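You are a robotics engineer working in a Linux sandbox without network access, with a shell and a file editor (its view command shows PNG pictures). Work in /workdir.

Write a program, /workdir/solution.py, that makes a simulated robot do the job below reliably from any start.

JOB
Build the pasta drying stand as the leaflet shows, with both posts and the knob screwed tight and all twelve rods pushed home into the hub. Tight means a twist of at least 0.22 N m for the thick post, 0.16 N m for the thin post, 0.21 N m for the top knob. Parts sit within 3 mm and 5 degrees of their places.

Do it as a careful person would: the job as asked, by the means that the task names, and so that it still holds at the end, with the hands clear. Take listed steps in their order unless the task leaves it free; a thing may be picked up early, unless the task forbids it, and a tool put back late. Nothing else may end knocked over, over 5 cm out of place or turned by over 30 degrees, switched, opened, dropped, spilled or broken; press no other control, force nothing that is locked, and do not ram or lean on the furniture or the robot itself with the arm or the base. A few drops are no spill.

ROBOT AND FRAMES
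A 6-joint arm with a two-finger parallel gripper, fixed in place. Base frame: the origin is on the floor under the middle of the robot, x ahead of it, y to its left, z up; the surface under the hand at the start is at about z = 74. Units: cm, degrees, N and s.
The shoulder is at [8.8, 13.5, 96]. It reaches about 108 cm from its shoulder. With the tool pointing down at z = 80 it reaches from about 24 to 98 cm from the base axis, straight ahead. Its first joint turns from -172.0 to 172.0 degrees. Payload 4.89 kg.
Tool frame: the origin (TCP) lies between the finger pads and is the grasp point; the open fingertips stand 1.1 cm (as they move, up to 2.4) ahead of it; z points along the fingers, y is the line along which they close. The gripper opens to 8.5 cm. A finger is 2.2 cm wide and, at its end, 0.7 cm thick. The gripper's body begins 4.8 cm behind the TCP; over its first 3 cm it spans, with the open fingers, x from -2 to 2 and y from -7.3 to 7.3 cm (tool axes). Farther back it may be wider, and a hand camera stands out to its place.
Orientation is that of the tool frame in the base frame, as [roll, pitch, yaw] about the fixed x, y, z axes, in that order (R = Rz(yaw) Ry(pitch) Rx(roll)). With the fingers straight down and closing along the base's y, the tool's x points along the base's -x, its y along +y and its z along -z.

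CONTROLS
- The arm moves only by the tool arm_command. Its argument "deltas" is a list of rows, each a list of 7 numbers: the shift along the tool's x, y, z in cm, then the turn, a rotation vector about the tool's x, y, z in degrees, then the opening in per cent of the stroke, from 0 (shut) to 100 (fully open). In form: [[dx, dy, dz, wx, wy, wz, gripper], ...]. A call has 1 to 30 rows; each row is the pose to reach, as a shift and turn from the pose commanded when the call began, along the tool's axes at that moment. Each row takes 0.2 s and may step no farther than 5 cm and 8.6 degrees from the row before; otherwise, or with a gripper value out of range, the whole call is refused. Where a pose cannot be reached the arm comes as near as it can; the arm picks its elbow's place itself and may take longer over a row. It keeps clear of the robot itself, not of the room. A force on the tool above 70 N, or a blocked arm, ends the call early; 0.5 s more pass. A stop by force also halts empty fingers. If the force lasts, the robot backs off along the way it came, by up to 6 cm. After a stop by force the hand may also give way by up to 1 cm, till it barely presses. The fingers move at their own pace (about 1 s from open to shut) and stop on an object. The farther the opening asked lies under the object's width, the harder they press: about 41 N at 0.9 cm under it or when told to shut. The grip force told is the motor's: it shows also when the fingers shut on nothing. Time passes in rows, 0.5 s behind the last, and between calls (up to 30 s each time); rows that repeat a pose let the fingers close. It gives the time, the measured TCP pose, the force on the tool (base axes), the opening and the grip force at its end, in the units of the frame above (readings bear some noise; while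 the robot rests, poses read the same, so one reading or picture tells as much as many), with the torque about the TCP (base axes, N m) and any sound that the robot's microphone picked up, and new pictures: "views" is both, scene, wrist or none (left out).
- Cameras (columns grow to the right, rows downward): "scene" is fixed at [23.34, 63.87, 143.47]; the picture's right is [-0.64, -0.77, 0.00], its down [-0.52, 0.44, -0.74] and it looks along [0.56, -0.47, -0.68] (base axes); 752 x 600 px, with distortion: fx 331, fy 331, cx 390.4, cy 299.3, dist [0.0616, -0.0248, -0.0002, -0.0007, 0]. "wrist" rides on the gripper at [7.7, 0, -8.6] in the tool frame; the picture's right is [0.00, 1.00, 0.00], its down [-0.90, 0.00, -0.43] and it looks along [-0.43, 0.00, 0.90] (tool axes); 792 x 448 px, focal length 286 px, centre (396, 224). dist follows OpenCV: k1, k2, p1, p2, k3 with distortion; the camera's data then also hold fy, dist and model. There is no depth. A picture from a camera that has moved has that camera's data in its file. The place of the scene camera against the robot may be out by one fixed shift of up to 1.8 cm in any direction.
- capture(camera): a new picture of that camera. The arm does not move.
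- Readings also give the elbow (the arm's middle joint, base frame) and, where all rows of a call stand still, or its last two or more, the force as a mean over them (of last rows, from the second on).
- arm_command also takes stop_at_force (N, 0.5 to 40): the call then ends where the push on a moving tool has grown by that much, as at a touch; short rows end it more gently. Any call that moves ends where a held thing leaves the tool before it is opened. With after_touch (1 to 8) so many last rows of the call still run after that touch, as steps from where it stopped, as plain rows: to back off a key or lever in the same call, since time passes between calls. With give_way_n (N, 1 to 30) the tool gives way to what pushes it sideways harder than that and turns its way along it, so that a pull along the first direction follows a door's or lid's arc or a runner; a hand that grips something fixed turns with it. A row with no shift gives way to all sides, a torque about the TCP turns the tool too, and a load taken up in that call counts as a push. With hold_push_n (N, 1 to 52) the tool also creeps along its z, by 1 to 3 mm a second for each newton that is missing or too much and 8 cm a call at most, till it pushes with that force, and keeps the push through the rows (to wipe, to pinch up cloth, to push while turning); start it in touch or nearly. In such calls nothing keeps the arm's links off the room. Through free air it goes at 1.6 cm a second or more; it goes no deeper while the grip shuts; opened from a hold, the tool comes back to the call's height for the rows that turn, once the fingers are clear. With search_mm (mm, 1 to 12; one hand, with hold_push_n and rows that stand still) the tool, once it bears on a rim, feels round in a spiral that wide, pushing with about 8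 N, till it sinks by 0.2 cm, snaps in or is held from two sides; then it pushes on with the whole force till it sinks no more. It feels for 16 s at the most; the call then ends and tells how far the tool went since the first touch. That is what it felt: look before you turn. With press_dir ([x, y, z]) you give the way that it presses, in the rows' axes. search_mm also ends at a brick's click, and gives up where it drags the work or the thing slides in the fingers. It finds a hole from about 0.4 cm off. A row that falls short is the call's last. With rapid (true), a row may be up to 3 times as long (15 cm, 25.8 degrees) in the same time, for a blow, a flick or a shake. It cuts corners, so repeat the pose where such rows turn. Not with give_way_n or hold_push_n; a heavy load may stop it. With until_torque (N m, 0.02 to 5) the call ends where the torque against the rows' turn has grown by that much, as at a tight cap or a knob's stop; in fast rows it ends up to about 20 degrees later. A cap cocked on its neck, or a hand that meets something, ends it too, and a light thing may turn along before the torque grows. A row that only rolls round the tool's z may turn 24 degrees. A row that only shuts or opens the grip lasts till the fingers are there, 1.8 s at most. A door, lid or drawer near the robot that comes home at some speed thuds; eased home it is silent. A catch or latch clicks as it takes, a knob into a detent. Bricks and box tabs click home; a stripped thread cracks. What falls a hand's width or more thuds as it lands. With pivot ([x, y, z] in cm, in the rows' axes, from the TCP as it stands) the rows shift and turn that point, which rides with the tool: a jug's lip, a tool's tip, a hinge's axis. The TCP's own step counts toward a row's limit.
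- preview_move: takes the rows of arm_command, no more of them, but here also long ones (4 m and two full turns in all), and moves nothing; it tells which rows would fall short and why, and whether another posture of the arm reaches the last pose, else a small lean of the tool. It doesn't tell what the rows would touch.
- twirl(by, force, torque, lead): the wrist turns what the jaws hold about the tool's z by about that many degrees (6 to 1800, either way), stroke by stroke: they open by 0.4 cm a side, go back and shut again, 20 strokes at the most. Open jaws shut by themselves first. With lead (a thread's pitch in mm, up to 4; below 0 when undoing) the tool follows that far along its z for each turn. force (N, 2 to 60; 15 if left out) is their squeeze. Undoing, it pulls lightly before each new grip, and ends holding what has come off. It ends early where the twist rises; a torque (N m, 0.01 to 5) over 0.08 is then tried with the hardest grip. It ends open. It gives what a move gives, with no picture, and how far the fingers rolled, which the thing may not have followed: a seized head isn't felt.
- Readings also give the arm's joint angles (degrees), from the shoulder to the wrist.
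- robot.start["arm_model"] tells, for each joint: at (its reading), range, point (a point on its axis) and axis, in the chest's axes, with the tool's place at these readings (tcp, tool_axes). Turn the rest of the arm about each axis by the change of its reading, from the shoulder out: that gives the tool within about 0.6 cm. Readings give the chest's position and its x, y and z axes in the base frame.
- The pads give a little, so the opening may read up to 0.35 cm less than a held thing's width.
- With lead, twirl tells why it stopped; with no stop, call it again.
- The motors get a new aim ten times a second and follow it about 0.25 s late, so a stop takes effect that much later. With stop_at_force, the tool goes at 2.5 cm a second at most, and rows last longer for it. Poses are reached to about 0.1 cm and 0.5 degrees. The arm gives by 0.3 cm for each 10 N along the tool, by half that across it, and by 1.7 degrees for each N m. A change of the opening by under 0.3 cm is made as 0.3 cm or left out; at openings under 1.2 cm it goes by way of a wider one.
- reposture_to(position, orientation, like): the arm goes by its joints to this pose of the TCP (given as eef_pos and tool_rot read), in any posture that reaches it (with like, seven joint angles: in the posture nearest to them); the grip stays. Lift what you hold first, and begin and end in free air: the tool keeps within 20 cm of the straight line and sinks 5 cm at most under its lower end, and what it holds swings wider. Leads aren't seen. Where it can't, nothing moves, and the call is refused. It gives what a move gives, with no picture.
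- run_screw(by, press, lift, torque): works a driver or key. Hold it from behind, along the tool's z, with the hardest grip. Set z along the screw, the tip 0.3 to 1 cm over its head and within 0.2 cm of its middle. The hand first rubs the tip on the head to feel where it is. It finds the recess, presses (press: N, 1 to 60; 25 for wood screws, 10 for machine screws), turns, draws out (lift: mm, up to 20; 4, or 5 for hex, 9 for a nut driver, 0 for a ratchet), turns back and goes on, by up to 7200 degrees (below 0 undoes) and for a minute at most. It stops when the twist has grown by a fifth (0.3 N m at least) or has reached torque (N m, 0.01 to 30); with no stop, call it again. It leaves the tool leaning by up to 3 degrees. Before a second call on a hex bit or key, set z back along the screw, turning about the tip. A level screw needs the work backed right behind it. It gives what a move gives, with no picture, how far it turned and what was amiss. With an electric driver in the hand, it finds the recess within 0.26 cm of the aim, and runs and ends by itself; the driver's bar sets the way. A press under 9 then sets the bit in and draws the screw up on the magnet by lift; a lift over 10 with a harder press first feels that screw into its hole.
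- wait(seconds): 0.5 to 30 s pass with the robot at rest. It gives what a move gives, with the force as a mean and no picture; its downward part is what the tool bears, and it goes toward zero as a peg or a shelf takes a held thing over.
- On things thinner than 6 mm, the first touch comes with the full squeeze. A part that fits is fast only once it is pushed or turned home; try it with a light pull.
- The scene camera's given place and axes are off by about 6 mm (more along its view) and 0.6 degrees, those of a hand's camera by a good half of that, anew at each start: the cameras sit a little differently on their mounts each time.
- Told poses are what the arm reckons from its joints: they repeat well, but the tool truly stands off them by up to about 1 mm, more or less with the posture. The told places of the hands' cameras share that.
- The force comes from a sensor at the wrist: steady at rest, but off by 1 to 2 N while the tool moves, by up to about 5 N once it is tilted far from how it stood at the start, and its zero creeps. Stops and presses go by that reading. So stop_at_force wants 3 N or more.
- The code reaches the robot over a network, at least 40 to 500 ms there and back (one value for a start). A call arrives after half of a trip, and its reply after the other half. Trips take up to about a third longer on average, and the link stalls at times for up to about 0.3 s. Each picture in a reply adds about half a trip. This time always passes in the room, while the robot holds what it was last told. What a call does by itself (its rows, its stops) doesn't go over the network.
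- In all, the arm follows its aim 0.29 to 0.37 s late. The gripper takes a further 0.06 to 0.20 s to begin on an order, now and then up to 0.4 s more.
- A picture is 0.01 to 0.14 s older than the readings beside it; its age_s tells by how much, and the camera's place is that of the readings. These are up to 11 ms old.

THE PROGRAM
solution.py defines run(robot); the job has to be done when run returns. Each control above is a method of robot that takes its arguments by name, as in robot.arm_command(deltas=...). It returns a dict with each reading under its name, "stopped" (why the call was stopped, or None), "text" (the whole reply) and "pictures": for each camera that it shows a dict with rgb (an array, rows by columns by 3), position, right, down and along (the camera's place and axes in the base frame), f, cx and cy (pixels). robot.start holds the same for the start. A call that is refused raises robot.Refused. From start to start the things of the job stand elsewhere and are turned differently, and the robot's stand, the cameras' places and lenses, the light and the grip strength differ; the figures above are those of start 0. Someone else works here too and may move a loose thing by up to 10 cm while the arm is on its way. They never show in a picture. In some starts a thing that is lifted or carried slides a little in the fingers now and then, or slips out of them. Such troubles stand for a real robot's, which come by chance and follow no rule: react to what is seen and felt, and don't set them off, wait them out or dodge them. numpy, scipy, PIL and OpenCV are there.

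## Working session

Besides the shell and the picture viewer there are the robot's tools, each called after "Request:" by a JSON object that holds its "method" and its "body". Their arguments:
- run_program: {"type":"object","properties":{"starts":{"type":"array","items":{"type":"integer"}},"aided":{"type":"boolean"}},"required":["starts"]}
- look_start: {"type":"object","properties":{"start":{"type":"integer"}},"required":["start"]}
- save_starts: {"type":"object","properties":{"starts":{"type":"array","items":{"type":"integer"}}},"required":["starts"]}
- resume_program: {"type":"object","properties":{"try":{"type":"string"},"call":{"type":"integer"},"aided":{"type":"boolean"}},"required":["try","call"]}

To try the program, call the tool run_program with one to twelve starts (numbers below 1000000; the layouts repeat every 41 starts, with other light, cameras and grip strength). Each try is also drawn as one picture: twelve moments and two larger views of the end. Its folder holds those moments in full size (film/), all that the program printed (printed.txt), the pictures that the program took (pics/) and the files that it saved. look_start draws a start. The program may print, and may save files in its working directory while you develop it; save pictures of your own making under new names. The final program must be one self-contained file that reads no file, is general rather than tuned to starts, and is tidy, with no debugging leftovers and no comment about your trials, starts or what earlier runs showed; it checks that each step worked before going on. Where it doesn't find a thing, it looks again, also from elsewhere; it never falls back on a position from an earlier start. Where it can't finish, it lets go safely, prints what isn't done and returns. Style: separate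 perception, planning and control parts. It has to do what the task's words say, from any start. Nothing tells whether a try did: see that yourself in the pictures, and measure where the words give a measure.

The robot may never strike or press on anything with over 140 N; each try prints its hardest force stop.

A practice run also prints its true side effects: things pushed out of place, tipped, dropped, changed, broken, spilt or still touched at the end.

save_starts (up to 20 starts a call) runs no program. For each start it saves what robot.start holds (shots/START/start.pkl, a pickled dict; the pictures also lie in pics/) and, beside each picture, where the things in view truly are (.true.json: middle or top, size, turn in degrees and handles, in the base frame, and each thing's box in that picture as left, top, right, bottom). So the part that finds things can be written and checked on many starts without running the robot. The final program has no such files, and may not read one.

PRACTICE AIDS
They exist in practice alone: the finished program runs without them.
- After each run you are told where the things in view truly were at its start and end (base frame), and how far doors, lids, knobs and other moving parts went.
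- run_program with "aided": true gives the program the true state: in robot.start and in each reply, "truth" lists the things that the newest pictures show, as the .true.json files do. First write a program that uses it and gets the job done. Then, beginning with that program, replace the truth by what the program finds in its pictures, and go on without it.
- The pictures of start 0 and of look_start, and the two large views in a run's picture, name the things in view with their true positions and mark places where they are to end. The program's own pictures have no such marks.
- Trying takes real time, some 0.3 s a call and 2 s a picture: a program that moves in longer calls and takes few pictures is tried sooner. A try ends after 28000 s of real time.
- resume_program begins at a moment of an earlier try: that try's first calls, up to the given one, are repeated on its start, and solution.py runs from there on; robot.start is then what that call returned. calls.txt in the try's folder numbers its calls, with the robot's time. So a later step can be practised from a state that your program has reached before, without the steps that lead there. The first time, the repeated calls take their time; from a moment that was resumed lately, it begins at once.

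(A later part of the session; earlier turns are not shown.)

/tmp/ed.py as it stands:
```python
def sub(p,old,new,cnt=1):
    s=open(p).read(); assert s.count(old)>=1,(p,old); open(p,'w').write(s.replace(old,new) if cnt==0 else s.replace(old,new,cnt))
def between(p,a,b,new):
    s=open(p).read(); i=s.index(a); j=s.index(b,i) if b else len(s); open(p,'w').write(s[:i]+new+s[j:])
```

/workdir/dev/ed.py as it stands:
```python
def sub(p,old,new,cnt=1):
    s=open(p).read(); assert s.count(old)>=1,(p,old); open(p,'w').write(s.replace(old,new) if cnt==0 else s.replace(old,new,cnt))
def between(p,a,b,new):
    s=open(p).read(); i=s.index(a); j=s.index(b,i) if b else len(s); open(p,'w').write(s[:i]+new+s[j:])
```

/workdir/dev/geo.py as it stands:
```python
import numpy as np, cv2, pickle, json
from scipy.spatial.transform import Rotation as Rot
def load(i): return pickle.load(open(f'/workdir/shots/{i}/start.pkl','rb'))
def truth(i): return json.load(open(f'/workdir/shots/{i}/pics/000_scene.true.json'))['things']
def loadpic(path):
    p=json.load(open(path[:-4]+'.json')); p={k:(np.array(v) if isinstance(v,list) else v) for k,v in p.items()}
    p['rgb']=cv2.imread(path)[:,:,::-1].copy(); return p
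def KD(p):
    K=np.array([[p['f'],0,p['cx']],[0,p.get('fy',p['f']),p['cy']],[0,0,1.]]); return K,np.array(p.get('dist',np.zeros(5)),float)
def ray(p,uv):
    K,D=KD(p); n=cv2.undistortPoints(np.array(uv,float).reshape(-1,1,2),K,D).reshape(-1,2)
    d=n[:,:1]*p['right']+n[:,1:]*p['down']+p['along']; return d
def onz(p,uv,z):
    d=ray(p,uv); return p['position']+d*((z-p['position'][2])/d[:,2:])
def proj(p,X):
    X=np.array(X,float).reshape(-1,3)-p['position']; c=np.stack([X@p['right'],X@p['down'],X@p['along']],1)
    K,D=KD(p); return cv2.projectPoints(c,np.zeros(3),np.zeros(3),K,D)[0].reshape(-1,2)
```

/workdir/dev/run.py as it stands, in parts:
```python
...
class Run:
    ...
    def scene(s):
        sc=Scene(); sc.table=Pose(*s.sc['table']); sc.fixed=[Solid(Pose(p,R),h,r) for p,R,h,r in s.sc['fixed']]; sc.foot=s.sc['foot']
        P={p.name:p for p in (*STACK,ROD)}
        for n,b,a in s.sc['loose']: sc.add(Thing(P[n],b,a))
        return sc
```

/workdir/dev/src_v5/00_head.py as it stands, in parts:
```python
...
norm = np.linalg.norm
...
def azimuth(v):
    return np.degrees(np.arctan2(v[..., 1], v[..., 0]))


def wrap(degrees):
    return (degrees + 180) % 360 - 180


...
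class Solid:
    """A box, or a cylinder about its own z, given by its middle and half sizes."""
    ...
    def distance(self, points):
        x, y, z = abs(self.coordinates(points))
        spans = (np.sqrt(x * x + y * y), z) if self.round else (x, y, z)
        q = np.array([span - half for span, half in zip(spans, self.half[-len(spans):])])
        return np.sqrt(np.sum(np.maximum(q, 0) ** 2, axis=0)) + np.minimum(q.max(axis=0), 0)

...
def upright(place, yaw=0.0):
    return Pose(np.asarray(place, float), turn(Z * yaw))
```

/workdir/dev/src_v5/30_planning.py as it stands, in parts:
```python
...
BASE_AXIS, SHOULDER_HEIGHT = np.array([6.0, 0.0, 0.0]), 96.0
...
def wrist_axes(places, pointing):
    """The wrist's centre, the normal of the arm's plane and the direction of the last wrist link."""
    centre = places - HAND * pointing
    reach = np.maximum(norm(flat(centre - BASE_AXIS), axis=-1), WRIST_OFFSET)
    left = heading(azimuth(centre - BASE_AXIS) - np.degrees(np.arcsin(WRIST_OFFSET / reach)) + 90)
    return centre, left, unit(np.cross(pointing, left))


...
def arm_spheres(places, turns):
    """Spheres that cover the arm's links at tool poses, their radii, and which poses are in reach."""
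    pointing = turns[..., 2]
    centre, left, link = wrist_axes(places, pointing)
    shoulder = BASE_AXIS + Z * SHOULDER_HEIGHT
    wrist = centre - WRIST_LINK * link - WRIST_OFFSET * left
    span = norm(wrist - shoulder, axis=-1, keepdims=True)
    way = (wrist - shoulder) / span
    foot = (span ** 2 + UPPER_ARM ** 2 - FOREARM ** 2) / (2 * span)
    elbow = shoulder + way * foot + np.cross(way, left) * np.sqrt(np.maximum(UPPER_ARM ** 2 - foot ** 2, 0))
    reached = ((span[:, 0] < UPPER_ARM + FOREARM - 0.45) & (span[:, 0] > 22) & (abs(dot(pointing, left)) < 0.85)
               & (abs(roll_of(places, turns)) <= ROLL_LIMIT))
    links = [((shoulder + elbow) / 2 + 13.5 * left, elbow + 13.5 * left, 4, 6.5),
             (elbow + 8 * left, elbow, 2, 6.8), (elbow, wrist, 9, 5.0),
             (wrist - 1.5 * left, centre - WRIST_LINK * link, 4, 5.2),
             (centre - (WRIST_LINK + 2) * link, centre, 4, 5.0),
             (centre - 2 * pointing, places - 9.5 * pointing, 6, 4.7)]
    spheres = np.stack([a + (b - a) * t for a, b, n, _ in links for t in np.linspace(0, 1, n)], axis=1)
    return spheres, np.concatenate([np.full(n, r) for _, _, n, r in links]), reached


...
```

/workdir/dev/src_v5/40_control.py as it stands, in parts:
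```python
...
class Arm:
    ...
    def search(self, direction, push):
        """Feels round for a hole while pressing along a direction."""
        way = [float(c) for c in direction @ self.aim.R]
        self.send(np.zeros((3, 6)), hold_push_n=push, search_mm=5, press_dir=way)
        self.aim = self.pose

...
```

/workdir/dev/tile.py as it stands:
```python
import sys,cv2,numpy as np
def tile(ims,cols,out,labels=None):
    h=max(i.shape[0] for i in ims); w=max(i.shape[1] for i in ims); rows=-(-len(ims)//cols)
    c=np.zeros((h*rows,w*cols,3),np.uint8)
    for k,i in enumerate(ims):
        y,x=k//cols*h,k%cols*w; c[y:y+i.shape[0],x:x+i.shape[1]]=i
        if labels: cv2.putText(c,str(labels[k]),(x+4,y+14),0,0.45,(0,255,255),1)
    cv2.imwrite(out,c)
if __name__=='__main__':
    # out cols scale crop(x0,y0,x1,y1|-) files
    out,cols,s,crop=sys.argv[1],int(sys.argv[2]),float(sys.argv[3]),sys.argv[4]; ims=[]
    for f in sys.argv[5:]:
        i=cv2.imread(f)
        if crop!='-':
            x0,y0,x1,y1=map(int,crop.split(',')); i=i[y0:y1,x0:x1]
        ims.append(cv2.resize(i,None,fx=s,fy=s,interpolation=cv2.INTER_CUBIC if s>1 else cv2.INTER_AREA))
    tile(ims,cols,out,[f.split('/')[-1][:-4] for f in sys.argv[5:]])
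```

Request:
{"method": "run_program", "body": {"starts": [20,2,28]}}

```text
start 20: the program ran to its end; ended at 19 s after 72 calls; force stops 0; side effects: none; picture: runs/036_start20/film.png
truly, at the start (base frame, cm): marble foot middle [55.9, -32.4, 76.2], turned 133.0 degrees; flour dish middle [102.4, -0.8, 75.2], turned 78.0 degrees; rod hub middle [33.8, -70.9, 75.8], turned -76.0 degrees; brass collar middle [74.5, -28.2, 74.5], turned 46.0 degrees; drying rod middle [77.4, 6.7, 76.1], turned -35.0 degrees; drying rod middle [75.6, 4.1, 76.1], turned -35.0 degrees; drying rod middle [73.8, 1.5, 76.1], turned -35.0 degrees; drying rod middle [72.0, -1.2, 76.1], turned -35.0 degrees; drying rod middle [70.2, -3.8, 76.1], turned -35.0 degrees; drying rod middle [68.3, -6.4, 76.1], turned -35.0 degrees; drying rod middle [44.2, -41.7, 76.1], turned -36.0 degrees; drying rod middle [42.3, -44.2, 76.1], turned -36.0 degrees; drying rod middle [40.4, -46.8, 76.1], turned -36.0 degrees; drying rod middle [38.6, -49.4, 76.1], turned -36.0 degrees; drying rod middle [36.7, -52.0, 76.1], turned -36.0 degrees; drying rod middle [34.8, -54.6, 76.1], turned -36.0 degrees
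truly, at the end (base frame, cm): marble foot middle [55.9, -32.4, 76.2], turned 133.0 degrees; flour dish middle [102.4, -0.8, 75.2], turned 78.0 degrees; rod hub middle [33.8, -70.9, 75.8], turned -76.0 degrees; brass collar middle [74.5, -28.2, 74.5], turned 46.0 degrees; drying rod middle [77.4, 6.7, 76.1], turned -35.0 degrees; drying rod middle [75.6, 4.1, 76.1], turned -35.0 degrees; drying rod middle [73.8, 1.5, 76.1], turned -35.0 degrees; drying rod middle [72.0, -1.2, 76.1], turned -35.0 degrees; drying rod middle [70.2, -3.8, 76.1], turned -35.0 degrees; drying rod middle [68.3, -6.4, 76.1], turned -35.0 degrees; drying rod middle [44.2, -41.7, 76.1], turned -36.0 degrees; drying rod middle [42.3, -44.2, 76.1], turned -36.0 degrees; drying rod middle [40.4, -46.8, 76.1], turned -36.0 degrees; drying rod middle [38.6, -49.4, 76.1], turned -36.0 degrees; drying rod middle [36.7, -52.0, 76.1], turned -36.0 degrees; drying rod middle [34.8, -54.6, 76.1], turned -36.0 degrees
dict_keys(['stopped', 'text', 'would fall short', 'pictures']) would fall short: row 10, 11, 12, 13, 14, 15, 16, 17, 18, 19, 20, 21, 22, 23, 24, 25, 26, 27, 28, 29, 30 (row 10: the arm would meet the robot's body; short by 1.5 cm and 3.0 degrees; no clear posture reaches the last pose from here)

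start 2: the program ran to its end; ended at 11 s after 72 calls; force stops 0; side effects: none; picture: runs/036_start2/film.png
truly, at the start (base frame, cm): marble foot middle [62.5, -16.2, 76.2], turned -57.0 degrees; flour dish middle [102.1, -8.3, 75.2], turned -69.0 degrees; rod hub middle [44.2, -63.4, 75.8], turned -81.0 degrees; brass collar middle [56.9, -45.8, 74.5], turned 18.0 degrees; drying rod middle [81.6, 15.5, 76.1], turned -20.0 degrees; drying rod middle [80.5, 12.5, 76.1], turned -20.0 degrees; drying rod middle [79.4, 9.5, 76.1], turned -20.0 degrees; drying rod middle [78.3, 6.5, 76.1], turned -20.0 degrees; drying rod middle [77.2, 3.5, 76.1], turned -20.0 degrees; drying rod middle [76.1, 0.5, 76.1], turned -20.0 degrees; drying rod middle [35.6, -42.2, 76.1], turned -74.0 degrees; drying rod middle [32.5, -43.1, 76.1], turned -74.0 degrees; drying rod middle [29.5, -43.9, 76.1], turned -74.0 degrees; drying rod middle [26.4, -44.8, 76.1], turned -74.0 degrees; drying rod middle [23.3, -45.7, 76.1], turned -74.0 degrees; drying rod middle [20.3, -46.6, 76.1], turned -74.0 degrees
truly, at the end (base frame, cm): marble foot middle [62.5, -16.2, 76.2], turned -57.0 degrees; flour dish middle [102.1, -8.3, 75.2], turned -69.0 degrees; rod hub middle [44.2, -63.4, 75.8], turned -81.0 degrees; brass collar middle [56.9, -45.8, 74.5], turned 18.0 degrees; drying rod middle [81.6, 15.5, 76.1], turned -20.0 degrees; drying rod middle [80.5, 12.5, 76.1], turned -20.0 degrees; drying rod middle [79.4, 9.5, 76.1], turned -20.0 degrees; drying rod middle [78.3, 6.5, 76.1], turned -20.0 degrees; drying rod middle [77.2, 3.5, 76.1], turned -20.0 degrees; drying rod middle [76.1, 0.5, 76.1], turned -20.0 degrees; drying rod middle [35.6, -42.2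, 76.1], turned -74.0 degrees; drying rod middle [32.5, -43.1, 76.1], turned -74.0 degrees; drying rod middle [29.5, -43.9, 76.1], turned -74.0 degrees; drying rod middle [26.4, -44.8, 76.1], turned -74.0 degrees; drying rod middle [23.3, -45.7, 76.1], turned -74.0 degrees; drying rod middle [20.3, -46.6, 76.1], turned -74.0 degrees
dict_keys(['stopped', 'text', 'would fall short', 'pictures']) would fall short: row 19, 20, 21, 22, 23, 24, 25, 26, 27, 28, 29, 30 (row 19: the arm would meet the robot's body; short by 0.6 cm and 1.0 degrees; no clear posture reaches the last pose from here)

start 28: the program ran to its end; ended at 13 s after 72 calls; force stops 0; side effects: none; picture: runs/036_start28/film.png
truly, at the start (base frame, cm): marble foot middle [73.1, -40.2, 76.2], turned -75.0 degrees; flour dish middle [98.0, -16.3, 75.2], turned -128.0 degrees; rod hub middle [50.8, -68.7, 75.8], turned 43.0 degrees; brass collar middle [109.8, -9.2, 74.5], turned 67.0 degrees; drying rod middle [83.7, -2.6, 76.1], turned -47.0 degrees; drying rod middle [81.4, -4.8, 76.1], turned -47.0 degrees; drying rod middle [79.1, -7.0, 76.1], turned -47.0 degrees; drying rod middle [76.8, -9.2, 76.1], turned -47.0 degrees; drying rod middle [74.4, -11.4, 76.1], turned -47.0 degrees; drying rod middle [72.1, -13.6, 76.1], turned -47.0 degrees; drying rod middle [49.2, -47.2, 76.1], turned -67.0 degrees; drying rod middle [46.3, -48.5, 76.1], turned -67.0 degrees; drying rod middle [43.3, -49.7, 76.1], turned -67.0 degrees; drying rod middle [40.3, -50.9, 76.1], turned -67.0 degrees; drying rod middle [37.4, -52.2, 76.1], turned -67.0 degrees; drying rod middle [34.4, -53.4, 76.1], turned -67.0 degrees
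truly, at the end (base frame, cm): marble foot middle [73.1, -40.2, 76.2], turned -75.0 degrees; flour dish middle [98.0, -16.3, 75.2], turned -128.0 degrees; rod hub middle [50.8, -68.7, 75.8], turned 43.0 degrees; brass collar middle [109.8, -9.2, 74.5], turned 67.0 degrees; drying rod middle [83.7, -2.6, 76.1], turned -47.0 degrees; drying rod middle [81.4, -4.8, 76.1], turned -47.0 degrees; drying rod middle [79.1, -7.0, 76.1], turned -47.0 degrees; drying rod middle [76.8, -9.2, 76.1], turned -47.0 degrees; drying rod middle [74.4, -11.4, 76.1], turned -47.0 degrees; drying rod middle [72.1, -13.6, 76.1], turned -47.0 degrees; drying rod middle [49.2, -47.2, 76.1], turned -67.0 degrees; drying rod middle [46.3, -48.5, 76.1], turned -67.0 degrees; drying rod middle [43.3, -49.7, 76.1], turned -67.0 degrees; drying rod middle [40.3, -50.9, 76.1], turned -67.0 degrees; drying rod middle [37.4, -52.2, 76.1], turned -67.0 degrees; drying rod middle [34.4, -53.4, 76.1], turned -67.0 degrees
dict_keys(['stopped', 'text', 'would fall short', 'pictures']) would fall short: row 9, 10, 11, 12, 13, 14, 15, 16, 17, 18, 19, 20, 21, 22, 23, 24, 25, 26, 27, 28, 29, 30 (row 9: the arm would meet the robot's body; short by 1.7 cm and 3.0 degrees; no clear posture reaches the last pose from here)
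```

```bash
cd /workdir/dev; cat > t8.py <<'E'
from lib import *
import re
D={s:pickle.load(open(f'/workdir/runs/036_start{s}/probe.pkl','rb')) for s in (20,2,28)}
for k in range(72):
    line=''
    for s in D:
        r,z,lean,sign,bs,poses,t=D[s][k]
        m=re.search(r'\(row (\d+): ([^;)]*)',t)
        if not m: line+=' | %-46s'%t[:20]; continue
        i=int(m[1])-1; p,R=poses[i]
        c,left,link=wrist_axes(p,R[:,2])
        line+=' | row %2d b %4.0f q1 %4.0f %-24s'%(i+1,bs[i],wrap(azimuth(left)-90),m[2][-24:])
    print(r,z,lean,sign,line)
E
python3 t8.py
```

```text
32 79 -25 -1  | row 10 b  -97 q1 -115 ld meet the robot's body | row 19 b  -95 q1 -114 ld meet the robot's body | row  9 b  -97 q1 -115 ld meet the robot's body
32 79 -25 1  | row 30 b  150 q1  131 ld meet the robot's body | row 29 b  145 q1  126 ld meet the robot's body | row 30 b  150 q1  131 ld meet the robot's body
32 79 0 -1  | row  6 b  -86 q1 -111 ld meet the robot's body | row 17 b  -85 q1 -110 ld meet the robot's body | row  5 b  -87 q1 -112 ld meet the robot's body
32 79 0 1  | row 30 b  150 q1  125 ld meet the robot's body | row 30 b  150 q1  125 ld meet the robot's body | row 30 b  150 q1  125 ld meet the robot's body
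32 79 40 -1  | row  1 b  -73 q1 -127 ld meet the robot's body | row  1 b   -5 q1  -60 ld meet the robot's body | row  1 b  -77 q1 -131 ld meet the robot's body
32 79 40 1  | row  1 b  -73 q1 -127 ld meet the robot's body | row  1 b   -5 q1  -60 ld meet the robot's body | row  1 b  -77 q1 -131 ld meet the robot's body
32 96 -25 -1  | row  8 b  -91 q1 -110 ld meet the robot's body | row 19 b  -95 q1 -114 ld meet the robot's body | row  7 b  -92 q1 -110 ld meet the robot's body
32 96 -25 1  | row 26 b  119 q1  101 ld meet the robot's body | row 24 b  118 q1   99 ld meet the robot's body | row 26 b  119 q1  100 ld meet the robot's body
32 96 0 -1  | row  6 b  -86 q1 -111 ld meet the robot's body | row 18 b  -90 q1 -115 ld meet the robot's body | row  5 b  -87 q1 -112 ld meet the robot's body
32 96 0 1  | row 19 b   66 q1   41 ld meet the robot's body | row 13 b   59 q1   34 ld meet the robot's body | row 19 b   64 q1   39 ld meet the robot's body
32 96 40 -1  | row  1 b  -73 q1 -127 ld meet the robot's body | row  1 b   -5 q1  -60 ld meet the robot's body | row  1 b  -77 q1 -131 ld meet the robot's body
32 96 40 1  | row  1 b  -73 q1 -127 ld meet the robot's body | row  1 b   -5 q1  -60 ld meet the robot's body | row  1 b  -77 q1 -131 ld meet the robot's body
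32 116 -25 -1  | row  8 b  -91 q1 -110 ld meet the robot's body | row 19 b  -95 q1 -114 ld meet the robot's body | row  7 b  -92 q1 -110 ld meet the robot's body
32 116 -25 1  | row 25 b  112 q1   93 ld meet the robot's body | row 22 b  107 q1   89 ld meet the robot's body | row 25 b  111 q1   92 ld meet the robot's body
32 116 0 -1  | row  6 b  -86 q1 -111 ld meet the robot's body | row 18 b  -90 q1 -115 ld meet the robot's body | row  5 b  -87 q1 -112 ld meet the robot's body
32 116 0 1  | row 18 b   58 q1   33 ld meet the robot's body | row 13 b   59 q1   34 ld meet the robot's body | row 19 b   64 q1   39 ld meet the robot's body
32 116 40 -1  | row 17 b -115 q1 -170 ld meet the robot's body | row 23 b -115 q1 -170 ld meet the robot's body | row 16 b -115 q1 -169 ld meet the robot's body
32 116 40 1  | row 22 b   89 q1   34 ld meet the robot's body | row 19 b   91 q1   37 ld meet the robot's body | row 23 b   95 q1   41 ld meet the robot's body
45 79 -25 -1  | row 10 b  -97 q1 -111 ld meet the robot's body | row 20 b -100 q1 -114 ld meet the robot's body | row  9 b  -97 q1 -111 ld meet the robot's body
45 79 -25 1  | row 29 b  142 q1  128 ld meet the robot's body | row 29 b  145 q1  131 ld meet the robot's body | row 29 b  142 q1  128 ld meet the robot's body
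45 79 0 -1  | row 10 b  -97 q1 -114 ld meet the robot's body | row 20 b -100 q1 -117 ld meet the robot's body | row  9 b  -97 q1 -114 ld meet the robot's body
45 79 0 1  | row 30 b  150 q1  133 ld meet the robot's body | row 29 b  145 q1  127 ld meet the robot's body | row 30 b  150 q1  133 ld meet the robot's body
45 79 40 -1  | row  4 b  -81 q1 -108 ld meet the robot's body | row 16 b  -80 q1 -107 ld meet the robot's body | row  3 b  -82 q1 -109 ld meet the robot's body
45 79 40 1  | every row is in reac                           | every row is in reac                           | every row is in reac                          
45 96 -25 -1  | row 12 b -102 q1 -116 ld meet the robot's body | row 21 b -105 q1 -119 ld meet the robot's body | row 11 b -102 q1 -116 ld meet the robot's body
45 96 -25 1  | row 29 b  142 q1  128 ld meet the robot's body | row 29 b  145 q1  131 ld meet the robot's body | row 29 b  142 q1  128 ld meet the robot's body
45 96 0 -1  | row 10 b  -97 q1 -114 ld meet the robot's body | row 20 b -100 q1 -117 ld meet the robot's body | row  9 b  -97 q1 -114 ld meet the robot's body
45 96 0 1  | row 27 b  127 q1  110 ld meet the robot's body | row 26 b  129 q1  111 ld meet the robot's body | row 28 b  134 q1  117 ld meet the robot's body
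45 96 40 -1  | row  6 b  -86 q1 -113 ld meet the robot's body | row 17 b  -85 q1 -112 ld meet the robot's body | row  4 b  -84 q1 -111 ld meet the robot's body
45 96 40 1  | row 26 b  119 q1   92 ld meet the robot's body | row 24 b  118 q1   91 ld meet the robot's body | row 26 b  119 q1   92 ld meet the robot's body
45 116 -25 -1  | row 12 b -102 q1 -116 ld meet the robot's body | row 21 b -105 q1 -119 ld meet the robot's body | row 11 b -102 q1 -116 ld meet the robot's body
45 116 -25 1  | row 29 b  142 q1  128 ld meet the robot's body | row 28 b  139 q1  125 ld meet the robot's body | row 29 b  142 q1  128 ld meet the robot's body
45 116 0 -1  | row 10 b  -97 q1 -114 ld meet the robot's body | row 19 b  -95 q1 -112 ld meet the robot's body | row  8 b  -94 q1 -112 ld meet the robot's body
45 116 0 1  | row 25 b  112 q1   94 ld meet the robot's body | row 23 b  113 q1   95 ld meet the robot's body | row 26 b  119 q1  101 ld meet the robot's body
45 116 40 -1  | row  5 b  -83 q1 -110 ld meet the robot's body | row 17 b  -85 q1 -112 ld meet the robot's body | row  4 b  -84 q1 -111 ld meet the robot's body
45 116 40 1  | row 19 b   66 q1   38 ld meet the robot's body | row 13 b   59 q1   32 ld meet the robot's body | row 19 b   64 q1   37 ld meet the robot's body
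60 79 -25 -1  | row 14 b -107 q1 -118 ld meet the robot's body | row 22 b -110 q1 -121 ld meet the robot's body | row 13 b -107 q1 -118 ld meet the robot's body
60 79 -25 1  | row 29 b  142 q1  131 ld meet the robot's body | row 28 b  139 q1  128 ld meet the robot's body | row 29 b  142 q1  131 ld meet the robot's body
60 79 0 -1  | row 11 b  -99 q1 -112 ld meet the robot's body | row 20 b -100 q1 -113 ld meet the robot's body | row 10 b  -99 q1 -112 ld meet the robot's body
60 79 0 1  | row 29 b  142 q1  129 ld meet the robot's body | row 28 b  139 q1  126 ld meet the robot's body | row 29 b  142 q1  129 ld meet the robot's body
60 79 40 -1  | row 11 b  -99 q1 -117 ld meet the robot's body | row 20 b -100 q1 -118 ld meet the robot's body | row 10 b  -99 q1 -117 ld meet the robot's body
60 79 40 1  | row 30 b  150 q1  132 ld meet the robot's body | row 29 b  145 q1  127 ld meet the robot's body | row 30 b  150 q1  132 ld meet the robot's body
60 96 -25 -1  | row 12 b -102 q1 -113 ld meet the robot's body | row 21 b -105 q1 -116 ld meet the robot's body | row 11 b -102 q1 -113 ld meet the robot's body
60 96 -25 1  | row 29 b  142 q1  131 ld meet the robot's body | row 28 b  139 q1  128 ld meet the robot's body | row 29 b  142 q1  131 ld meet the robot's body
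60 96 0 -1  | row 10 b  -97 q1 -110 ld meet the robot's body | row 20 b -100 q1 -113 ld meet the robot's body | row  9 b  -97 q1 -110 ld meet the robot's body
60 96 0 1  | row 29 b  142 q1  129 ld meet the robot's body | row 28 b  139 q1  126 ld meet the robot's body | row 29 b  142 q1  129 ld meet the robot's body
60 96 40 -1  | row 11 b  -99 q1 -117 ld meet the robot's body | row 20 b -100 q1 -118 ld meet the robot's body | row 10 b  -99 q1 -117 ld meet the robot's body
60 96 40 1  | row 30 b  150 q1  132 ld meet the robot's body | row 29 b  145 q1  127 ld meet the robot's body | row 30 b  150 q1  132 ld meet the robot's body
60 116 -25 -1  | row 12 b -102 q1 -113 ld meet the robot's body | row 21 b -105 q1 -116 ld meet the robot's body | row 11 b -102 q1 -113 ld meet the robot's body
60 116 -25 1  | row 29 b  142 q1  131 ld meet the robot's body | row 28 b  139 q1  128 ld meet the robot's body | row 29 b  142 q1  131 ld meet the robot's body
60 116 0 -1  | row 12 b -102 q1 -115 ld meet the robot's body | row 21 b -105 q1 -118 ld meet the robot's body | row 11 b -102 q1 -115 ld meet the robot's body
60 116 0 1  | row 29 b  142 q1  129 ld meet the robot's body | row 28 b  139 q1  126 ld meet the robot's body | row 29 b  142 q1  129 ld meet the robot's body
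60 116 40 -1  | row 11 b  -99 q1 -117 ld meet the robot's body | row 20 b -100 q1 -118 ld meet the robot's body | row 10 b  -99 q1 -117 ld meet the robot's body
60 116 40 1  | row 27 b  127 q1  109 ld meet the robot's body | row 25 b  123 q1  106 ld meet the robot's body | row 27 b  127 q1  109 ld meet the robot's body
80 79 -25 -1  | row 27 b -142 q1 -151 ld meet the robot's body | row 29 b -145 q1 -154 ld meet the robot's body | row 27 b -142 q1 -151 ld meet the robot's body
80 79 -25 1  | row 28 b  135 q1  126 ld meet the robot's body | row 27 b  134 q1  125 ld meet the robot's body | row 28 b  134 q1  126 ld meet the robot's body
80 79 0 -1  | row 27 b -142 q1 -152 ld meet the robot's body | row 29 b -145 q1 -155 ld meet the robot's body | row 27 b -142 q1 -152 ld meet the robot's body
80 79 0 1  | row 28 b  135 q1  125 ld meet the robot's body | row 27 b  134 q1  124 ld meet the robot's body | row 28 b  134 q1  125 ld meet the robot's body
80 79 40 -1  | row 26 b -139 q1 -151 ld meet the robot's body | row 28 b -140 q1 -152 ld meet the robot's body | row 26 b -140 q1 -152 ld meet the robot's body
80 79 40 1  | row 29 b  142 q1  130 ld meet the robot's body | row 28 b  139 q1  127 ld meet the robot's body | row 29 b  142 q1  130 ld meet the robot's body
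80 96 -25 -1  | row  1 b  -73 q1  -81 nd (1 is at the shoulder | row  1 b   -5 q1  -14 nd (1 is at the shoulder | row  1 b  -77 q1  -85 nd (1 is at the shoulder
80 96 -25 1  | row  1 b  -73 q1  -81 nd (1 is at the shoulder | row  1 b   -5 q1  -14 nd (1 is at the shoulder | row  1 b  -77 q1  -85 nd (1 is at the shoulder
80 96 0 -1  | row 16 b -113 q1 -122 ld meet the robot's body | row 23 b -115 q1 -125 ld meet the robot's body | row 15 b -112 q1 -122 ld meet the robot's body
80 96 0 1  | row 28 b  135 q1  125 ld meet the robot's body | row 27 b  134 q1  124 ld meet the robot's body | row 28 b  134 q1  125 ld meet the robot's body
80 96 40 -1  | row 12 b -102 q1 -114 ld meet the robot's body | row 21 b -105 q1 -117 ld meet the robot's body | row 11 b -102 q1 -114 ld meet the robot's body
80 96 40 1  | row 29 b  142 q1  130 ld meet the robot's body | row 28 b  139 q1  127 ld meet the robot's body | row 29 b  142 q1  130 ld meet the robot's body
80 116 -25 -1  | row  1 b  -73 q1  -81 nd (1 is at the shoulder | row  1 b   -5 q1  -14 nd (1 is at the shoulder | row  1 b  -77 q1  -85 nd (1 is at the shoulder
80 116 -25 1  | row  1 b  -73 q1  -81 nd (1 is at the shoulder | row  1 b   -5 q1  -14 nd (1 is at the shoulder | row  1 b  -77 q1  -85 nd (1 is at the shoulder
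80 116 0 -1  | row 27 b -142 q1 -152 ld meet the robot's body | row 29 b -145 q1 -155 ld meet the robot's body | row 27 b -142 q1 -152 ld meet the robot's body
80 116 0 1  | row 28 b  135 q1  125 ld meet the robot's body | row 27 b  134 q1  124 ld meet the robot's body | row 28 b  134 q1  125 ld meet the robot's body
80 116 40 -1  | row 11 b  -99 q1 -111 ld meet the robot's body | row 20 b -100 q1 -112 ld meet the robot's body | row 10 b  -99 q1 -111 ld meet the robot's body
80 116 40 1  | row 29 b  142 q1  130 ld meet the robot's body | row 28 b  139 q1  127 ld meet the robot's body | row 29 b  142 q1  130 ld meet the robot's body
```

```bash
cd /workdir; PYTHONPATH=dev python3 - <<'E'
from ed import *
sub('src/30_planning.py','(elbow, wrist, 9, 5.0)','(elbow, wrist, 12, 6.8)')
E
cd dev; cat > t9.py <<'E'
from lib import *
import re
D={s:pickle.load(open(f'/workdir/runs/036_start{s}/probe.pkl','rb')) for s in (20,2,28)}
ok,bad,info=[],[],[]
for s in D:
    for r,z,lean,sign,bs,poses,t in D[s]:
        m=re.search(r'\(row (\d+): ([^;)]*)',t)
        if not m: ok+=poses; continue
        i=int(m[1])-1; ok+=poses[:i]
        if 'body' in m[2]: bad.append(poses[i]); info.append((r,z,lean,round(bs[i])))
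def sph(P):
    p,R=map(np.array,zip(*P)); return arm_spheres(p,R)
So,rad,ro=sph(ok); Sb,_,rb=sph(bad); So=So[ro]
best=[]
for mx in np.arange(-30,0,1.):
  for my in np.arange(-30,0,1.):
    go=(norm(So[...,:2]-[mx,my],axis=-1)-rad).min(1); gb=(norm(Sb[...,:2]-[mx,my],axis=-1)-rad).min(1)
    R=np.percentile(gb[rb],92)
    best.append(((go<R).sum(),mx,my,R))
best.sort(); print(best[:5])
_,mx,my,R=best[0]
go=(norm(So[...,:2]-[mx,my],axis=-1)-rad).min(1); gb=(norm(Sb[...,:2]-[mx,my],axis=-1)-rad).min(1)
body=Solid(upright(BASE_AXIS + Z * 50), np.array([13, 13, 50]), True)
for i in np.argsort(-gb)[:25]: print(info[i],gb[i].round(1),rb[i],(body.distance(Sb[i])-rad).min().round(1))
print(np.sort(go)[:30])
E
python3 t9.py
```

```text
[(np.int64(357), np.float64(-18.0), np.float64(-15.0), np.float64(11.05182521353019)), (np.int64(362), np.float64(-16.0), np.float64(-14.0), np.float64(9.571554151774711)), (np.int64(370), np.float64(-14.0), np.float64(-13.0), np.float64(8.267799931158837)), (np.int64(370), np.float64(-13.0), np.float64(-12.0), np.float64(7.543467756815164)), (np.int64(371), np.float64(-19.0), np.float64(-15.0), np.float64(11.900523376842465))]
(32, 79, 40, -5) 21.5 False -17.7
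(32, 79, 40, -5) 21.5 False -17.7
(32, 96, 40, -5) 21.5 False 3.4
(32, 96, 40, -5) 21.5 False 3.4
(32, 96, 40, -73) 21.0 False 3.4
(32, 96, 40, -73) 21.0 False 3.4
(32, 96, 40, -77) 21.0 False 3.4
(32, 96, 40, -77) 21.0 False 3.4
(80, 79, -25, 134) 17.4 True 5.2
(80, 79, -25, 134) 17.2 True 5.2
(80, 79, -25, 135) 17.1 True 5.2
(80, 116, 0, 134) 15.9 False 5.5
(80, 116, 0, 134) 15.7 False 5.5
(80, 116, 0, 135) 15.6 False 5.5
(80, 79, 0, 134) 15.2 True 5.8
(80, 79, 0, 134) 15.1 True 5.8
(80, 79, 0, 135) 15.0 True 5.8
(80, 96, 0, 134) 13.8 True 6.7
(80, 96, 0, 134) 13.7 True 6.7
(80, 79, 40, 139) 13.6 True 6.1
(80, 96, 0, 135) 13.6 True 6.7
(32, 79, 40, -73) 13.3 False -17.7
(32, 79, 40, -73) 13.3 False -17.7
(32, 79, 40, -77) 13.1 False -17.7
(32, 79, 40, -77) 13.1 False -17.7
[-5.21 -5.19 -3.52 -3.36 -3.01 -2.42 -2.41 -2.4  -2.38 -2.32 -2.02 -1.79 -1.41 -1.34 -1.04 -0.97 -0.96 -0.96 -0.92 -0.91 -0.91 -0.71 -0.68 -0.53 -0.44 -0.16
 -0.12  0.05  0.15  0.46]
```

```bash
cd /workdir/dev; cat >> t9.py <<'E'
print('----')
def q1(P):
    p,R=map(np.array,zip(*P)); return wrap(azimuth(wrist_axes(p,R[...,2])[1])-90)
qo=q1(ok)[ro]; qb=q1(bad); So=So[(qo>-125)&(qo<115)]; k=rb&(qb>-125)&(qb<115); Sb=Sb[k]; info=[i for i,x in zip(info,k) if x]
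best=[]
for mx in np.arange(-30,0,1.):
  for my in np.arange(-30,0,1.):
    go=(norm(So[...,:2]-[mx,my],axis=-1)-rad).min(1); gb=(norm(Sb[...,:2]-[mx,my],axis=-1)-rad).min(1)
    R=gb.max()
    best.append((int((go<R).sum()),mx,my,round(R,1)))
best.sort(); print(np.array(best[:8]),len(So),len(Sb))
_,mx,my,R=best[0]
go=(norm(So[...,:2]-[mx,my],axis=-1)-rad).min(1); gb=(norm(Sb[...,:2]-[mx,my],axis=-1)-rad).min(1)
for i in np.argsort(-gb)[:12]: print(info[i],gb[i].round(1),(body.distance(Sb[i])-rad).min().round(1))
print(np.sort(go)[:30])
E
python3 t9.py | sed -n '/----/,$p'; python3 - <<'E'
import pickle,glob,numpy as np
out=[]
for s in range(40):
    f=sorted(glob.glob(f'/workdir/runs/*_start{s}/scene.pkl'))
    if not f: continue
    sc=pickle.load(open(f[-1],'rb')); p,R=sc['table']
    c=np.array([[a*36,b*65,0] for a in(-1,1) for b in (-1,1)])@R.T+p-[6,0,0]
    az=np.degrees(np.arctan2(c[:,1],c[:,0])); near=((np.array([6,0,74])-p)@R)[0]+36
    print(s,'foot b %.0f r %.0f'%(np.degrees(np.arctan2(sc['foot'][1],sc['foot'][0]-6)),np.hypot(sc['foot'][1],sc['foot'][0]-6)),'corners',az.min().round(),az.max().round(),'edge %.0f'%near, 'loose b',np.round([min(b:=[np.degrees(np.arctan2(x[1][1],x[1][0]-6)) for x in sc['loose']]),max(b)]))
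E
```

```text
----
[[110.  -11.  -15.    4.2]
 [117.  -12.  -16.    5. ]
 [128.  -12.  -15.    5.1]
 [136.  -13.  -16.    5.9]
 [137.  -11.  -16.    4.5]
 [138.  -10.  -15.    3.8]
 [143.  -12.  -14.    5.5]
 [150.  -13.  -15.    6.1]] 3223 104
(60, 96, 0, -97) 4.2 9.9
(32, 96, -25, -91) 4.2 10.6
(60, 96, 0, -97) 4.1 9.9
(32, 116, -25, -91) 4.1 10.4
(45, 116, 40, -83) 4.0 8.6
(32, 96, -25, -92) 4.0 10.6
(32, 116, -25, -92) 3.9 10.4
(80, 96, 0, -112) 3.9 6.7
(32, 116, 0, -86) 3.8 8.8
(32, 96, 0, -86) 3.8 9.2
(45, 79, -25, -97) 3.8 9.0
(45, 116, 40, -84) 3.8 8.6
[-3.37 -2.72 -2.33 -2.01 -1.76 -1.3  -0.9  -0.76 -0.72 -0.61 -0.43 -0.28 -0.17  0.06  0.38  0.41  0.41  0.89  1.01  1.02  1.34  1.34  1.41  2.04  2.07  2.14
  2.2   2.2   2.33  2.39]
0 foot b -22 r 51 corners -96.0 25.0 edge -35 loose b [-64.   3.]
1 foot b -26 r 69 corners -91.0 22.0 edge -38 loose b [-63.  11.]
2 foot b -16 r 59 corners -99.0 25.0 edge -32 loose b [-73.   9.]
3 foot b -25 r 65 corners -96.0 26.0 edge -32 loose b [-61.   7.]
4 foot b -37 r 72 corners -95.0 18.0 edge -41 loose b [-67.  -9.]
5 foot b -36 r 60 corners -98.0 21.0 edge -37 loose b [-66.   8.]
6 foot b -28 r 42 corners -107.0 27.0 edge -26 loose b [-70.   2.]
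7 foot b -33 r 56 corners -98.0 21.0 edge -37 loose b [-66.   2.]
8 foot b -24 r 53 corners -104.0 22.0 edge -32 loose b [-86.   3.]
9 foot b -34 r 60 corners -98.0 21.0 edge -37 loose b [-64.   9.]
10 foot b -29 r 69 corners -85.0 17.0 edge -48 loose b [-56.   1.]
11 foot b -42 r 64 corners -97.0 16.0 edge -42 loose b [-74.  -5.]
12 foot b -28 r 74 corners -87.0 20.0 edge -43 loose b [-59.   5.]
13 foot b -25 r 55 corners -97.0 17.0 edge -41 loose b [-77.  -8.]
14 foot b -21 r 68 corners -96.0 25.0 edge -32 loose b [-54.   8.]
15 foot b -10 r 48 corners -103.0 29.0 edge -26 loose b [-65.  11.]
16 foot b -29 r 71 corners -88.0 21.0 edge -41 loose b [-63.   3.]
17 foot b -19 r 62 corners -101.0 29.0 edge -26 loose b [-57.  14.]
18 foot b -33 r 71 corners -98.0 20.0 edge -38 loose b [-64.   3.]
19 foot b -27 r 57 corners -97.0 21.0 edge -37 loose b [-66.   1.]
20 foot b -33 r 59 corners -94.0 22.0 edge -37 loose b [-69.   2.]
21 foot b -21 r 43 corners -108.0 26.0 edge -26 loose b [-63.   6.]
22 foot b -21 r 72 corners -88.0 20.0 edge -42 loose b [-58.   1.]
23 foot b -20 r 63 corners -94.0 22.0 edge -37 loose b [-75.   4.]
24 foot b -26 r 69 corners -99.0 19.0 edge -38 loose b [-64.   3.]
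25 foot b -32 r 60 corners -94.0 23.0 edge -37 loose b [-63.   6.]
26 foot b -25 r 70 corners -88.0 24.0 edge -37 loose b [-59.   8.]
27 foot b -37 r 50 corners -105.0 22.0 edge -32 loose b [-72.   1.]
28 foot b -31 r 78 corners -88.0 17.0 edge -47 loose b [-71.  -1.]
29 foot b -35 r 53 corners -98.0 21.0 edge -37 loose b [-67.  -5.]
30 foot b -17 r 66 corners -84.0 22.0 edge -42 loose b [-48.   3.]
31 foot b -31 r 73 corners -94.0 17.0 edge -42 loose b [-66.  -0.]
32 foot b -25 r 86 corners -84.0 18.0 edge -48 loose b [-51.  -2.]
33 foot b -23 r 72 corners -89.0 20.0 edge -42 loose b [-56.   3.]
34 foot b -14 r 69 corners -87.0 25.0 edge -38 loose b [-57.  11.]
35 foot b -10 r 57 corners -91.0 23.0 edge -37 loose b [-57.   4.]
36 foot b -19 r 62 corners -84.0 22.0 edge -42 loose b [-55.   3.]
37 foot b -13 r 69 corners -84.0 22.0 edge -41 loose b [-52.   4.]
38 foot b -17 r 62 corners -95.0 26.0 edge -33 loose b [-66.   6.]
39 foot b -35 r 74 corners -91.0 15.0 edge -47 loose b [-62. -11.]
```

```bash
cd /workdir; grep -n -B8 -A12 "fell short" runs/035_start38/log.txt | cut -c1-250 | head -50; python3 - <<'E'
import glob,re,numpy as np
n=0;out=[]
for f in sorted(glob.glob('/workdir/runs/03[345]_*/log.txt')):
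    for l in open(f):
        m=re.match(r' c(\d+) t\d+ (\S+) (\d+) \[(.*?)\] e \[(.*?)\]',l)
        if m and 'travel' in m[2]:
            e=np.array(m[5].split(','),float); n+=1
            if np.linalg.norm(e)>0.25: out.append((f.split('/')[-2],l[:120].strip()))
print(n,len(out))
for o in out: print(*o)
E
```

```text
241- look 33
242-  fit fit_mounted thin post [65.31,-18.63,89.79] d [0.01,-0.,-0.06] ang 0.1 sup 0.87
243-  fit fit_mounted thin post [65.31,-18.63,89.8] d [0.01,-0.,-0.85] ang 0.1 sup 0.87
244-  fit fit_mounted thin post [65.3,-18.63,90.81] d [-0.,-0.,-0.64] ang 0.0 sup 0.58
245-  seat thin post [0.02,-0.,-0.06] sup 0.87
246->> put_on rod hub
247->> take rod hub 
248- c135 t354 go/travel 17 [35.52,-64.75,87.79] e [0.,0.,0.] q7 -3 F [-0.6,-0.4,-0.3] Tz -0.01 w 5.51 0.0  
249:!! take the arm fell short
250:!! put_on the arm fell short
251->> recover
252- c136 t356 draw_back/travel 4 [35.5,-64.74,92.87] e [-0.02,0.01,0.08] q7 -3 F [-0.1,0.,0.3] Tz -0.03 w 5.51 0.0  
253->> put_on rod hub
254->> take rod hub 
255- c137 t357 go/travel 3 [34.18,-63.82,87.8] e [-0.01,0.02,0.02] q7 -2 F [-0.6,0.,0.2] Tz -0.01 w 5.51 0.0  
256- look 34
257-  fit fit_loose rod hub [34.2,-63.85,75.21] d [0.01,-0.01,0.01] ang 0.0 sup 0.84
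258-  loose resight rod hub [34.2,-63.85,75.21] d [0.01,-0.01,0.01] ang 0.0 sup 0.84 agr 0.85
259- c138 t358 take/travel 2 [34.18,-63.83,85.74] e [-0.02,0.02,-0.04] q7 -2 F [0.,-0.1,0.1] Tz -0.02 w 5.51 0.0  
260- c139 t362 take/feel 16 [34.21,-63.84,78.81] e [0.01,0.01,0.03] q7 -2 F [-0.3,-0.4,0.2] Tz 0.01 w 5.51 0.0  
261- look 35
262-  fit fit_loose rod hub [34.2,-63.79,75.22] d [0.01,0.06,0.01] ang 0.0 sup 0.74
3766 41
033_start11 c192 t544 go/travel 23 [53.06,-42.79,104.14] e [0.08,-0.21,-0.11] q7 -5 F [0.3,-0.6,-0.3] Tz 0.09 w 3.25 32.7
033_start13 c92 t312 go/travel 13 [63.09,-65.49,93.14] e [0.56,0.07,0.02] q7 1 F [-0.2,-0.2,-0.1] Tz 0.0 w 4.48 0.1
033_start13 c93 t314 take/travel 2 [62.92,-65.36,91.18] e [0.38,0.08,0.06] q7 2 F [0.,-0.7,0.2] Tz -0.01 w 4.48 0.1
033_start13 c96 t323 pick/travel 3 [62.8,-65.33,87.13] e [0.26,0.11,0.01] q7 2 F [0.4,-0.3,-0.8] Tz -0.01 w 2.81 22.5
033_start13 c170 t526 go/travel 12 [94.63,-18.98,85.94] e [-0.08,0.04,-0.25] q7 9 F [0.8,-1.5,-0.6] Tz -0.01 w 4.92 0.1
033_start17 c85 t262 go/travel 13 [42.17,-41.4,93.15] e [0.4,-0.38,0.03] q7 -4 F [-0.2,0.3,0.5] Tz -0.02 w 4.52 0.1
033_start17 c86 t263 take/travel 2 [42.03,-41.17,91.13] e [0.25,-0.21,0.01] q7 -4 F [-0.2,0.3,0.7] Tz -0.01 w 4.52 0.1
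033_start22 c38 t172 go/travel 21 [88.35,-33.63,85.19] e [-0.01,0.22,-0.28] q7 29 F [-0.1,-0.3,-0.3] Tz 0.01 w 4.49 0.1
033_start22 c47 t199 go/travel 10 [18.04,-65.91,83.14] e [-0.09,0.25,0.09] q7 17 F [-1.1,-1.9,-1.8] Tz -0.06 w 4.52 0.1
033_start28 c85 t269 go/travel 12 [65.46,-57.15,93.14] e [0.27,-0.14,0.02] q7 6 F [-0.1,0.3,-0.3] Tz 0.0 w 4.51 0.0
034_start13 c88 t268 go/travel 13 [62.79,-65.47,93.09] e [0.27,0.1,-0.03] q7 2 F [-0.1,-0.5,-0.8] Tz -0.01 w 4.51 0.1
034_start13 c137 t392 go/travel 18 [24.09,-74.69,87.68] e [0.27,-0.16,-0.09] q7 -12 F [1.1,-0.7,-0.1] Tz 0.0 w 5.51 0.1
034_start13 c167 t472 go/travel 24 [23.86,-74.89,82.14] e [0.21,-0.25,0.31] q7 -7 F [1.1,-0.2,-1.7] Tz -0.01 w 3.66 23.3
034_start13 c184 t518 go/travel 24 [23.99,-75.08,81.8] e [0.22,-0.18,0.] q7 3 F [0.7,-0.8,-1.9] Tz -0.01 w 3.66 22.9
034_start13 c323 t915 go/travel 17 [42.83,-49.23,86.76] e [-0.14,0.02,0.27] q7 -27 F [-0.2,-0.6,0.2] Tz 0.01 w 2.15 0.1
034_start16 c334 t922 go/travel 13 [88.28,9.55,86.31] e [-0.19,0.05,-0.19] q7 47 F [0.5,0.1,0.4] Tz -0.02 w 2.24 0.1
034_start19 c103 t268 go/travel 13 [58.05,-59.36,93.16] e [0.56,-0.09,0.04] q7 0 F [0.3,0.9,0.4] Tz 0.01 w 4.51 0.0
034_start19 c104 t270 take/travel 2 [57.94,-59.28,91.11] e [0.44,-0.04,-0.01] q7 1 F [-0.3,0.6,0.8] Tz 0.03 w 4.51 0.0
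034_start19 c107 t277 pick/travel 3 [57.75,-59.26,87.17] e [0.25,-0.01,0.05] q7 1 F [0.,-0.1,-1.2] Tz 0.0 w 2.77 37.9
034_start19 c150 t378 go/travel 14 [44.18,-70.16,87.79] e [0.24,-0.1,0.02] q7 -11 F [0.,1.,-0.1] Tz 0.02 w 5.48 0.1
034_start33 c228 t552 release/travel 4 [69.74,-25.71,105.75] e [-0.08,0.28,0.02] q7 8 F [0.2,0.9,-0.9] Tz -0.03 w 5.0 0.1
035_start15 c103 t282 go/travel 18 [34.74,-45.84,93.06] e [0.52,-0.27,-0.06] q7 2 F [0.3,0.3,0.5] Tz 0.02 w 4.51 0.0
035_start15 c104 t284 take/travel 2 [34.63,-45.66,91.14] e [0.37,-0.17,0.02] q7 2 F [0.1,-0.3,0.4] Tz 0.03 w 4.51 0.1
035_start15 c107 t293 pick/travel 3 [34.52,-45.58,87.12] e [0.26,-0.09,0.] q7 2 F [0.1,-0.3,-1.5] Tz 0.01 w 2.8 44.4
035_start17 c218 t560 go/travel 15 [69.45,10.52,86.5] e [-0.26,0.12,-0.01] q7 35 F [-0.3,0.5,0.5] Tz -0.01 w 2.2 0.1
035_start17 c219 t561 take/travel 2 [69.5,10.39,84.56] e [-0.25,0.04,0.05] q7 35 F [-0.2,0.1,0.6] Tz 0.0 w 2.2 0.2
035_start22 c52 t190 go/travel 21 [88.47,-34.15,85.25] e [0.11,-0.3,-0.22] q7 29 F [0.2,0.,0.4] Tz 0.0 w 4.49 0.0
035_start22 c53 t192 take/travel 2 [88.45,-34.07,83.35] e [0.1,-0.24,-0.12] q7 29 F [-0.3,0.3,-0.4] Tz 0.0 w 4.49 0.1
035_start25 c353 t1034 go/travel 14 [81.97,7.94,86.59] e [0.19,-0.16,0.09] q7 18 F [-0.1,-0.6,-0.2] Tz 0.02 w 2.24 0.0
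035_start28 c278 t788 release/travel 3 [80.56,-35.96,100.79] e [-0.22,-0.13,-0.02] q7 115 F [-0.2,0.7,-0.1] Tz -0.02 w 2.25 0.2
035_start35 c97 t252 go/travel 13 [62.08,-44.53,93.09] e [0.46,-0.06,-0.03] q7 -5 F [0.4,0.4,-0.8] Tz 0.02 w 4.51 0.1
035_start35 c98 t254 take/travel 2 [61.9,-44.44,91.15] e [0.31,-0.,0.03] q7 -5 F [-0.2,0.4,-0.5] Tz 0.01 w 4.51 0.1
035_start37 c96 t240 go/travel 15 [62.44,-50.99,93.09] e [0.35,-0.11,-0.03] q7 7 F [-0.6,-0.1,0.2] Tz 0.02 w 4.52 0.0
035_start38 c87 t245 go/travel 12 [58.33,-52.65,93.05] e [0.54,-0.13,-0.07] q7 -12 F [-0.3,0.2,0.] Tz -0.01 w 4.52 0.1
035_start38 c88 t246 take/travel 2 [58.21,-52.55,91.12] e [0.39,-0.06,-0.] q7 -11 F [-0.3,0.3,0.5] Tz 0.0 w 4.52 0.0
035_start38 c223 t560 go/travel 16 [47.92,-35.49,86.52] e [0.21,-0.24,0.04] q7 19 F [-0.1,0.,0.4] Tz 0.02 w 2.2 0.1
035_start39 c173 t448 go/travel 14 [45.45,-73.65,87.76] e [0.19,-0.22,-0.01] q7 4 F [0.6,1.,0.3] Tz 0.01 w 5.53 0.1
035_start8 c42 t137 go/travel 30 [24.73,-69.52,86.97] e [-0.15,0.18,-0.12] q7 -20 F [0.4,0.1,-0.4] Tz 0.0 w 3.26 41.8
035_start8 c43 t138 go/travel 4 [21.16,-72.72,79.78] e [-0.15,0.18,-0.11] q7 -19 F [0.5,-0.9,-0.6] Tz 0.02 w 3.26 41.9
035_start8 c135 t365 go/travel 20 [39.27,-79.48,87.81] e [0.46,-0.11,0.04] q7 13 F [-0.3,0.1,0.] Tz 0.0 w 5.51 0.0
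035_start8 c136 t367 take/travel 2 [39.16,-79.39,85.8] e [0.32,-0.07,0.02] q7 13 F [0.4,-0.3,0.9] Tz 0.02 w 5.51 0.1
```

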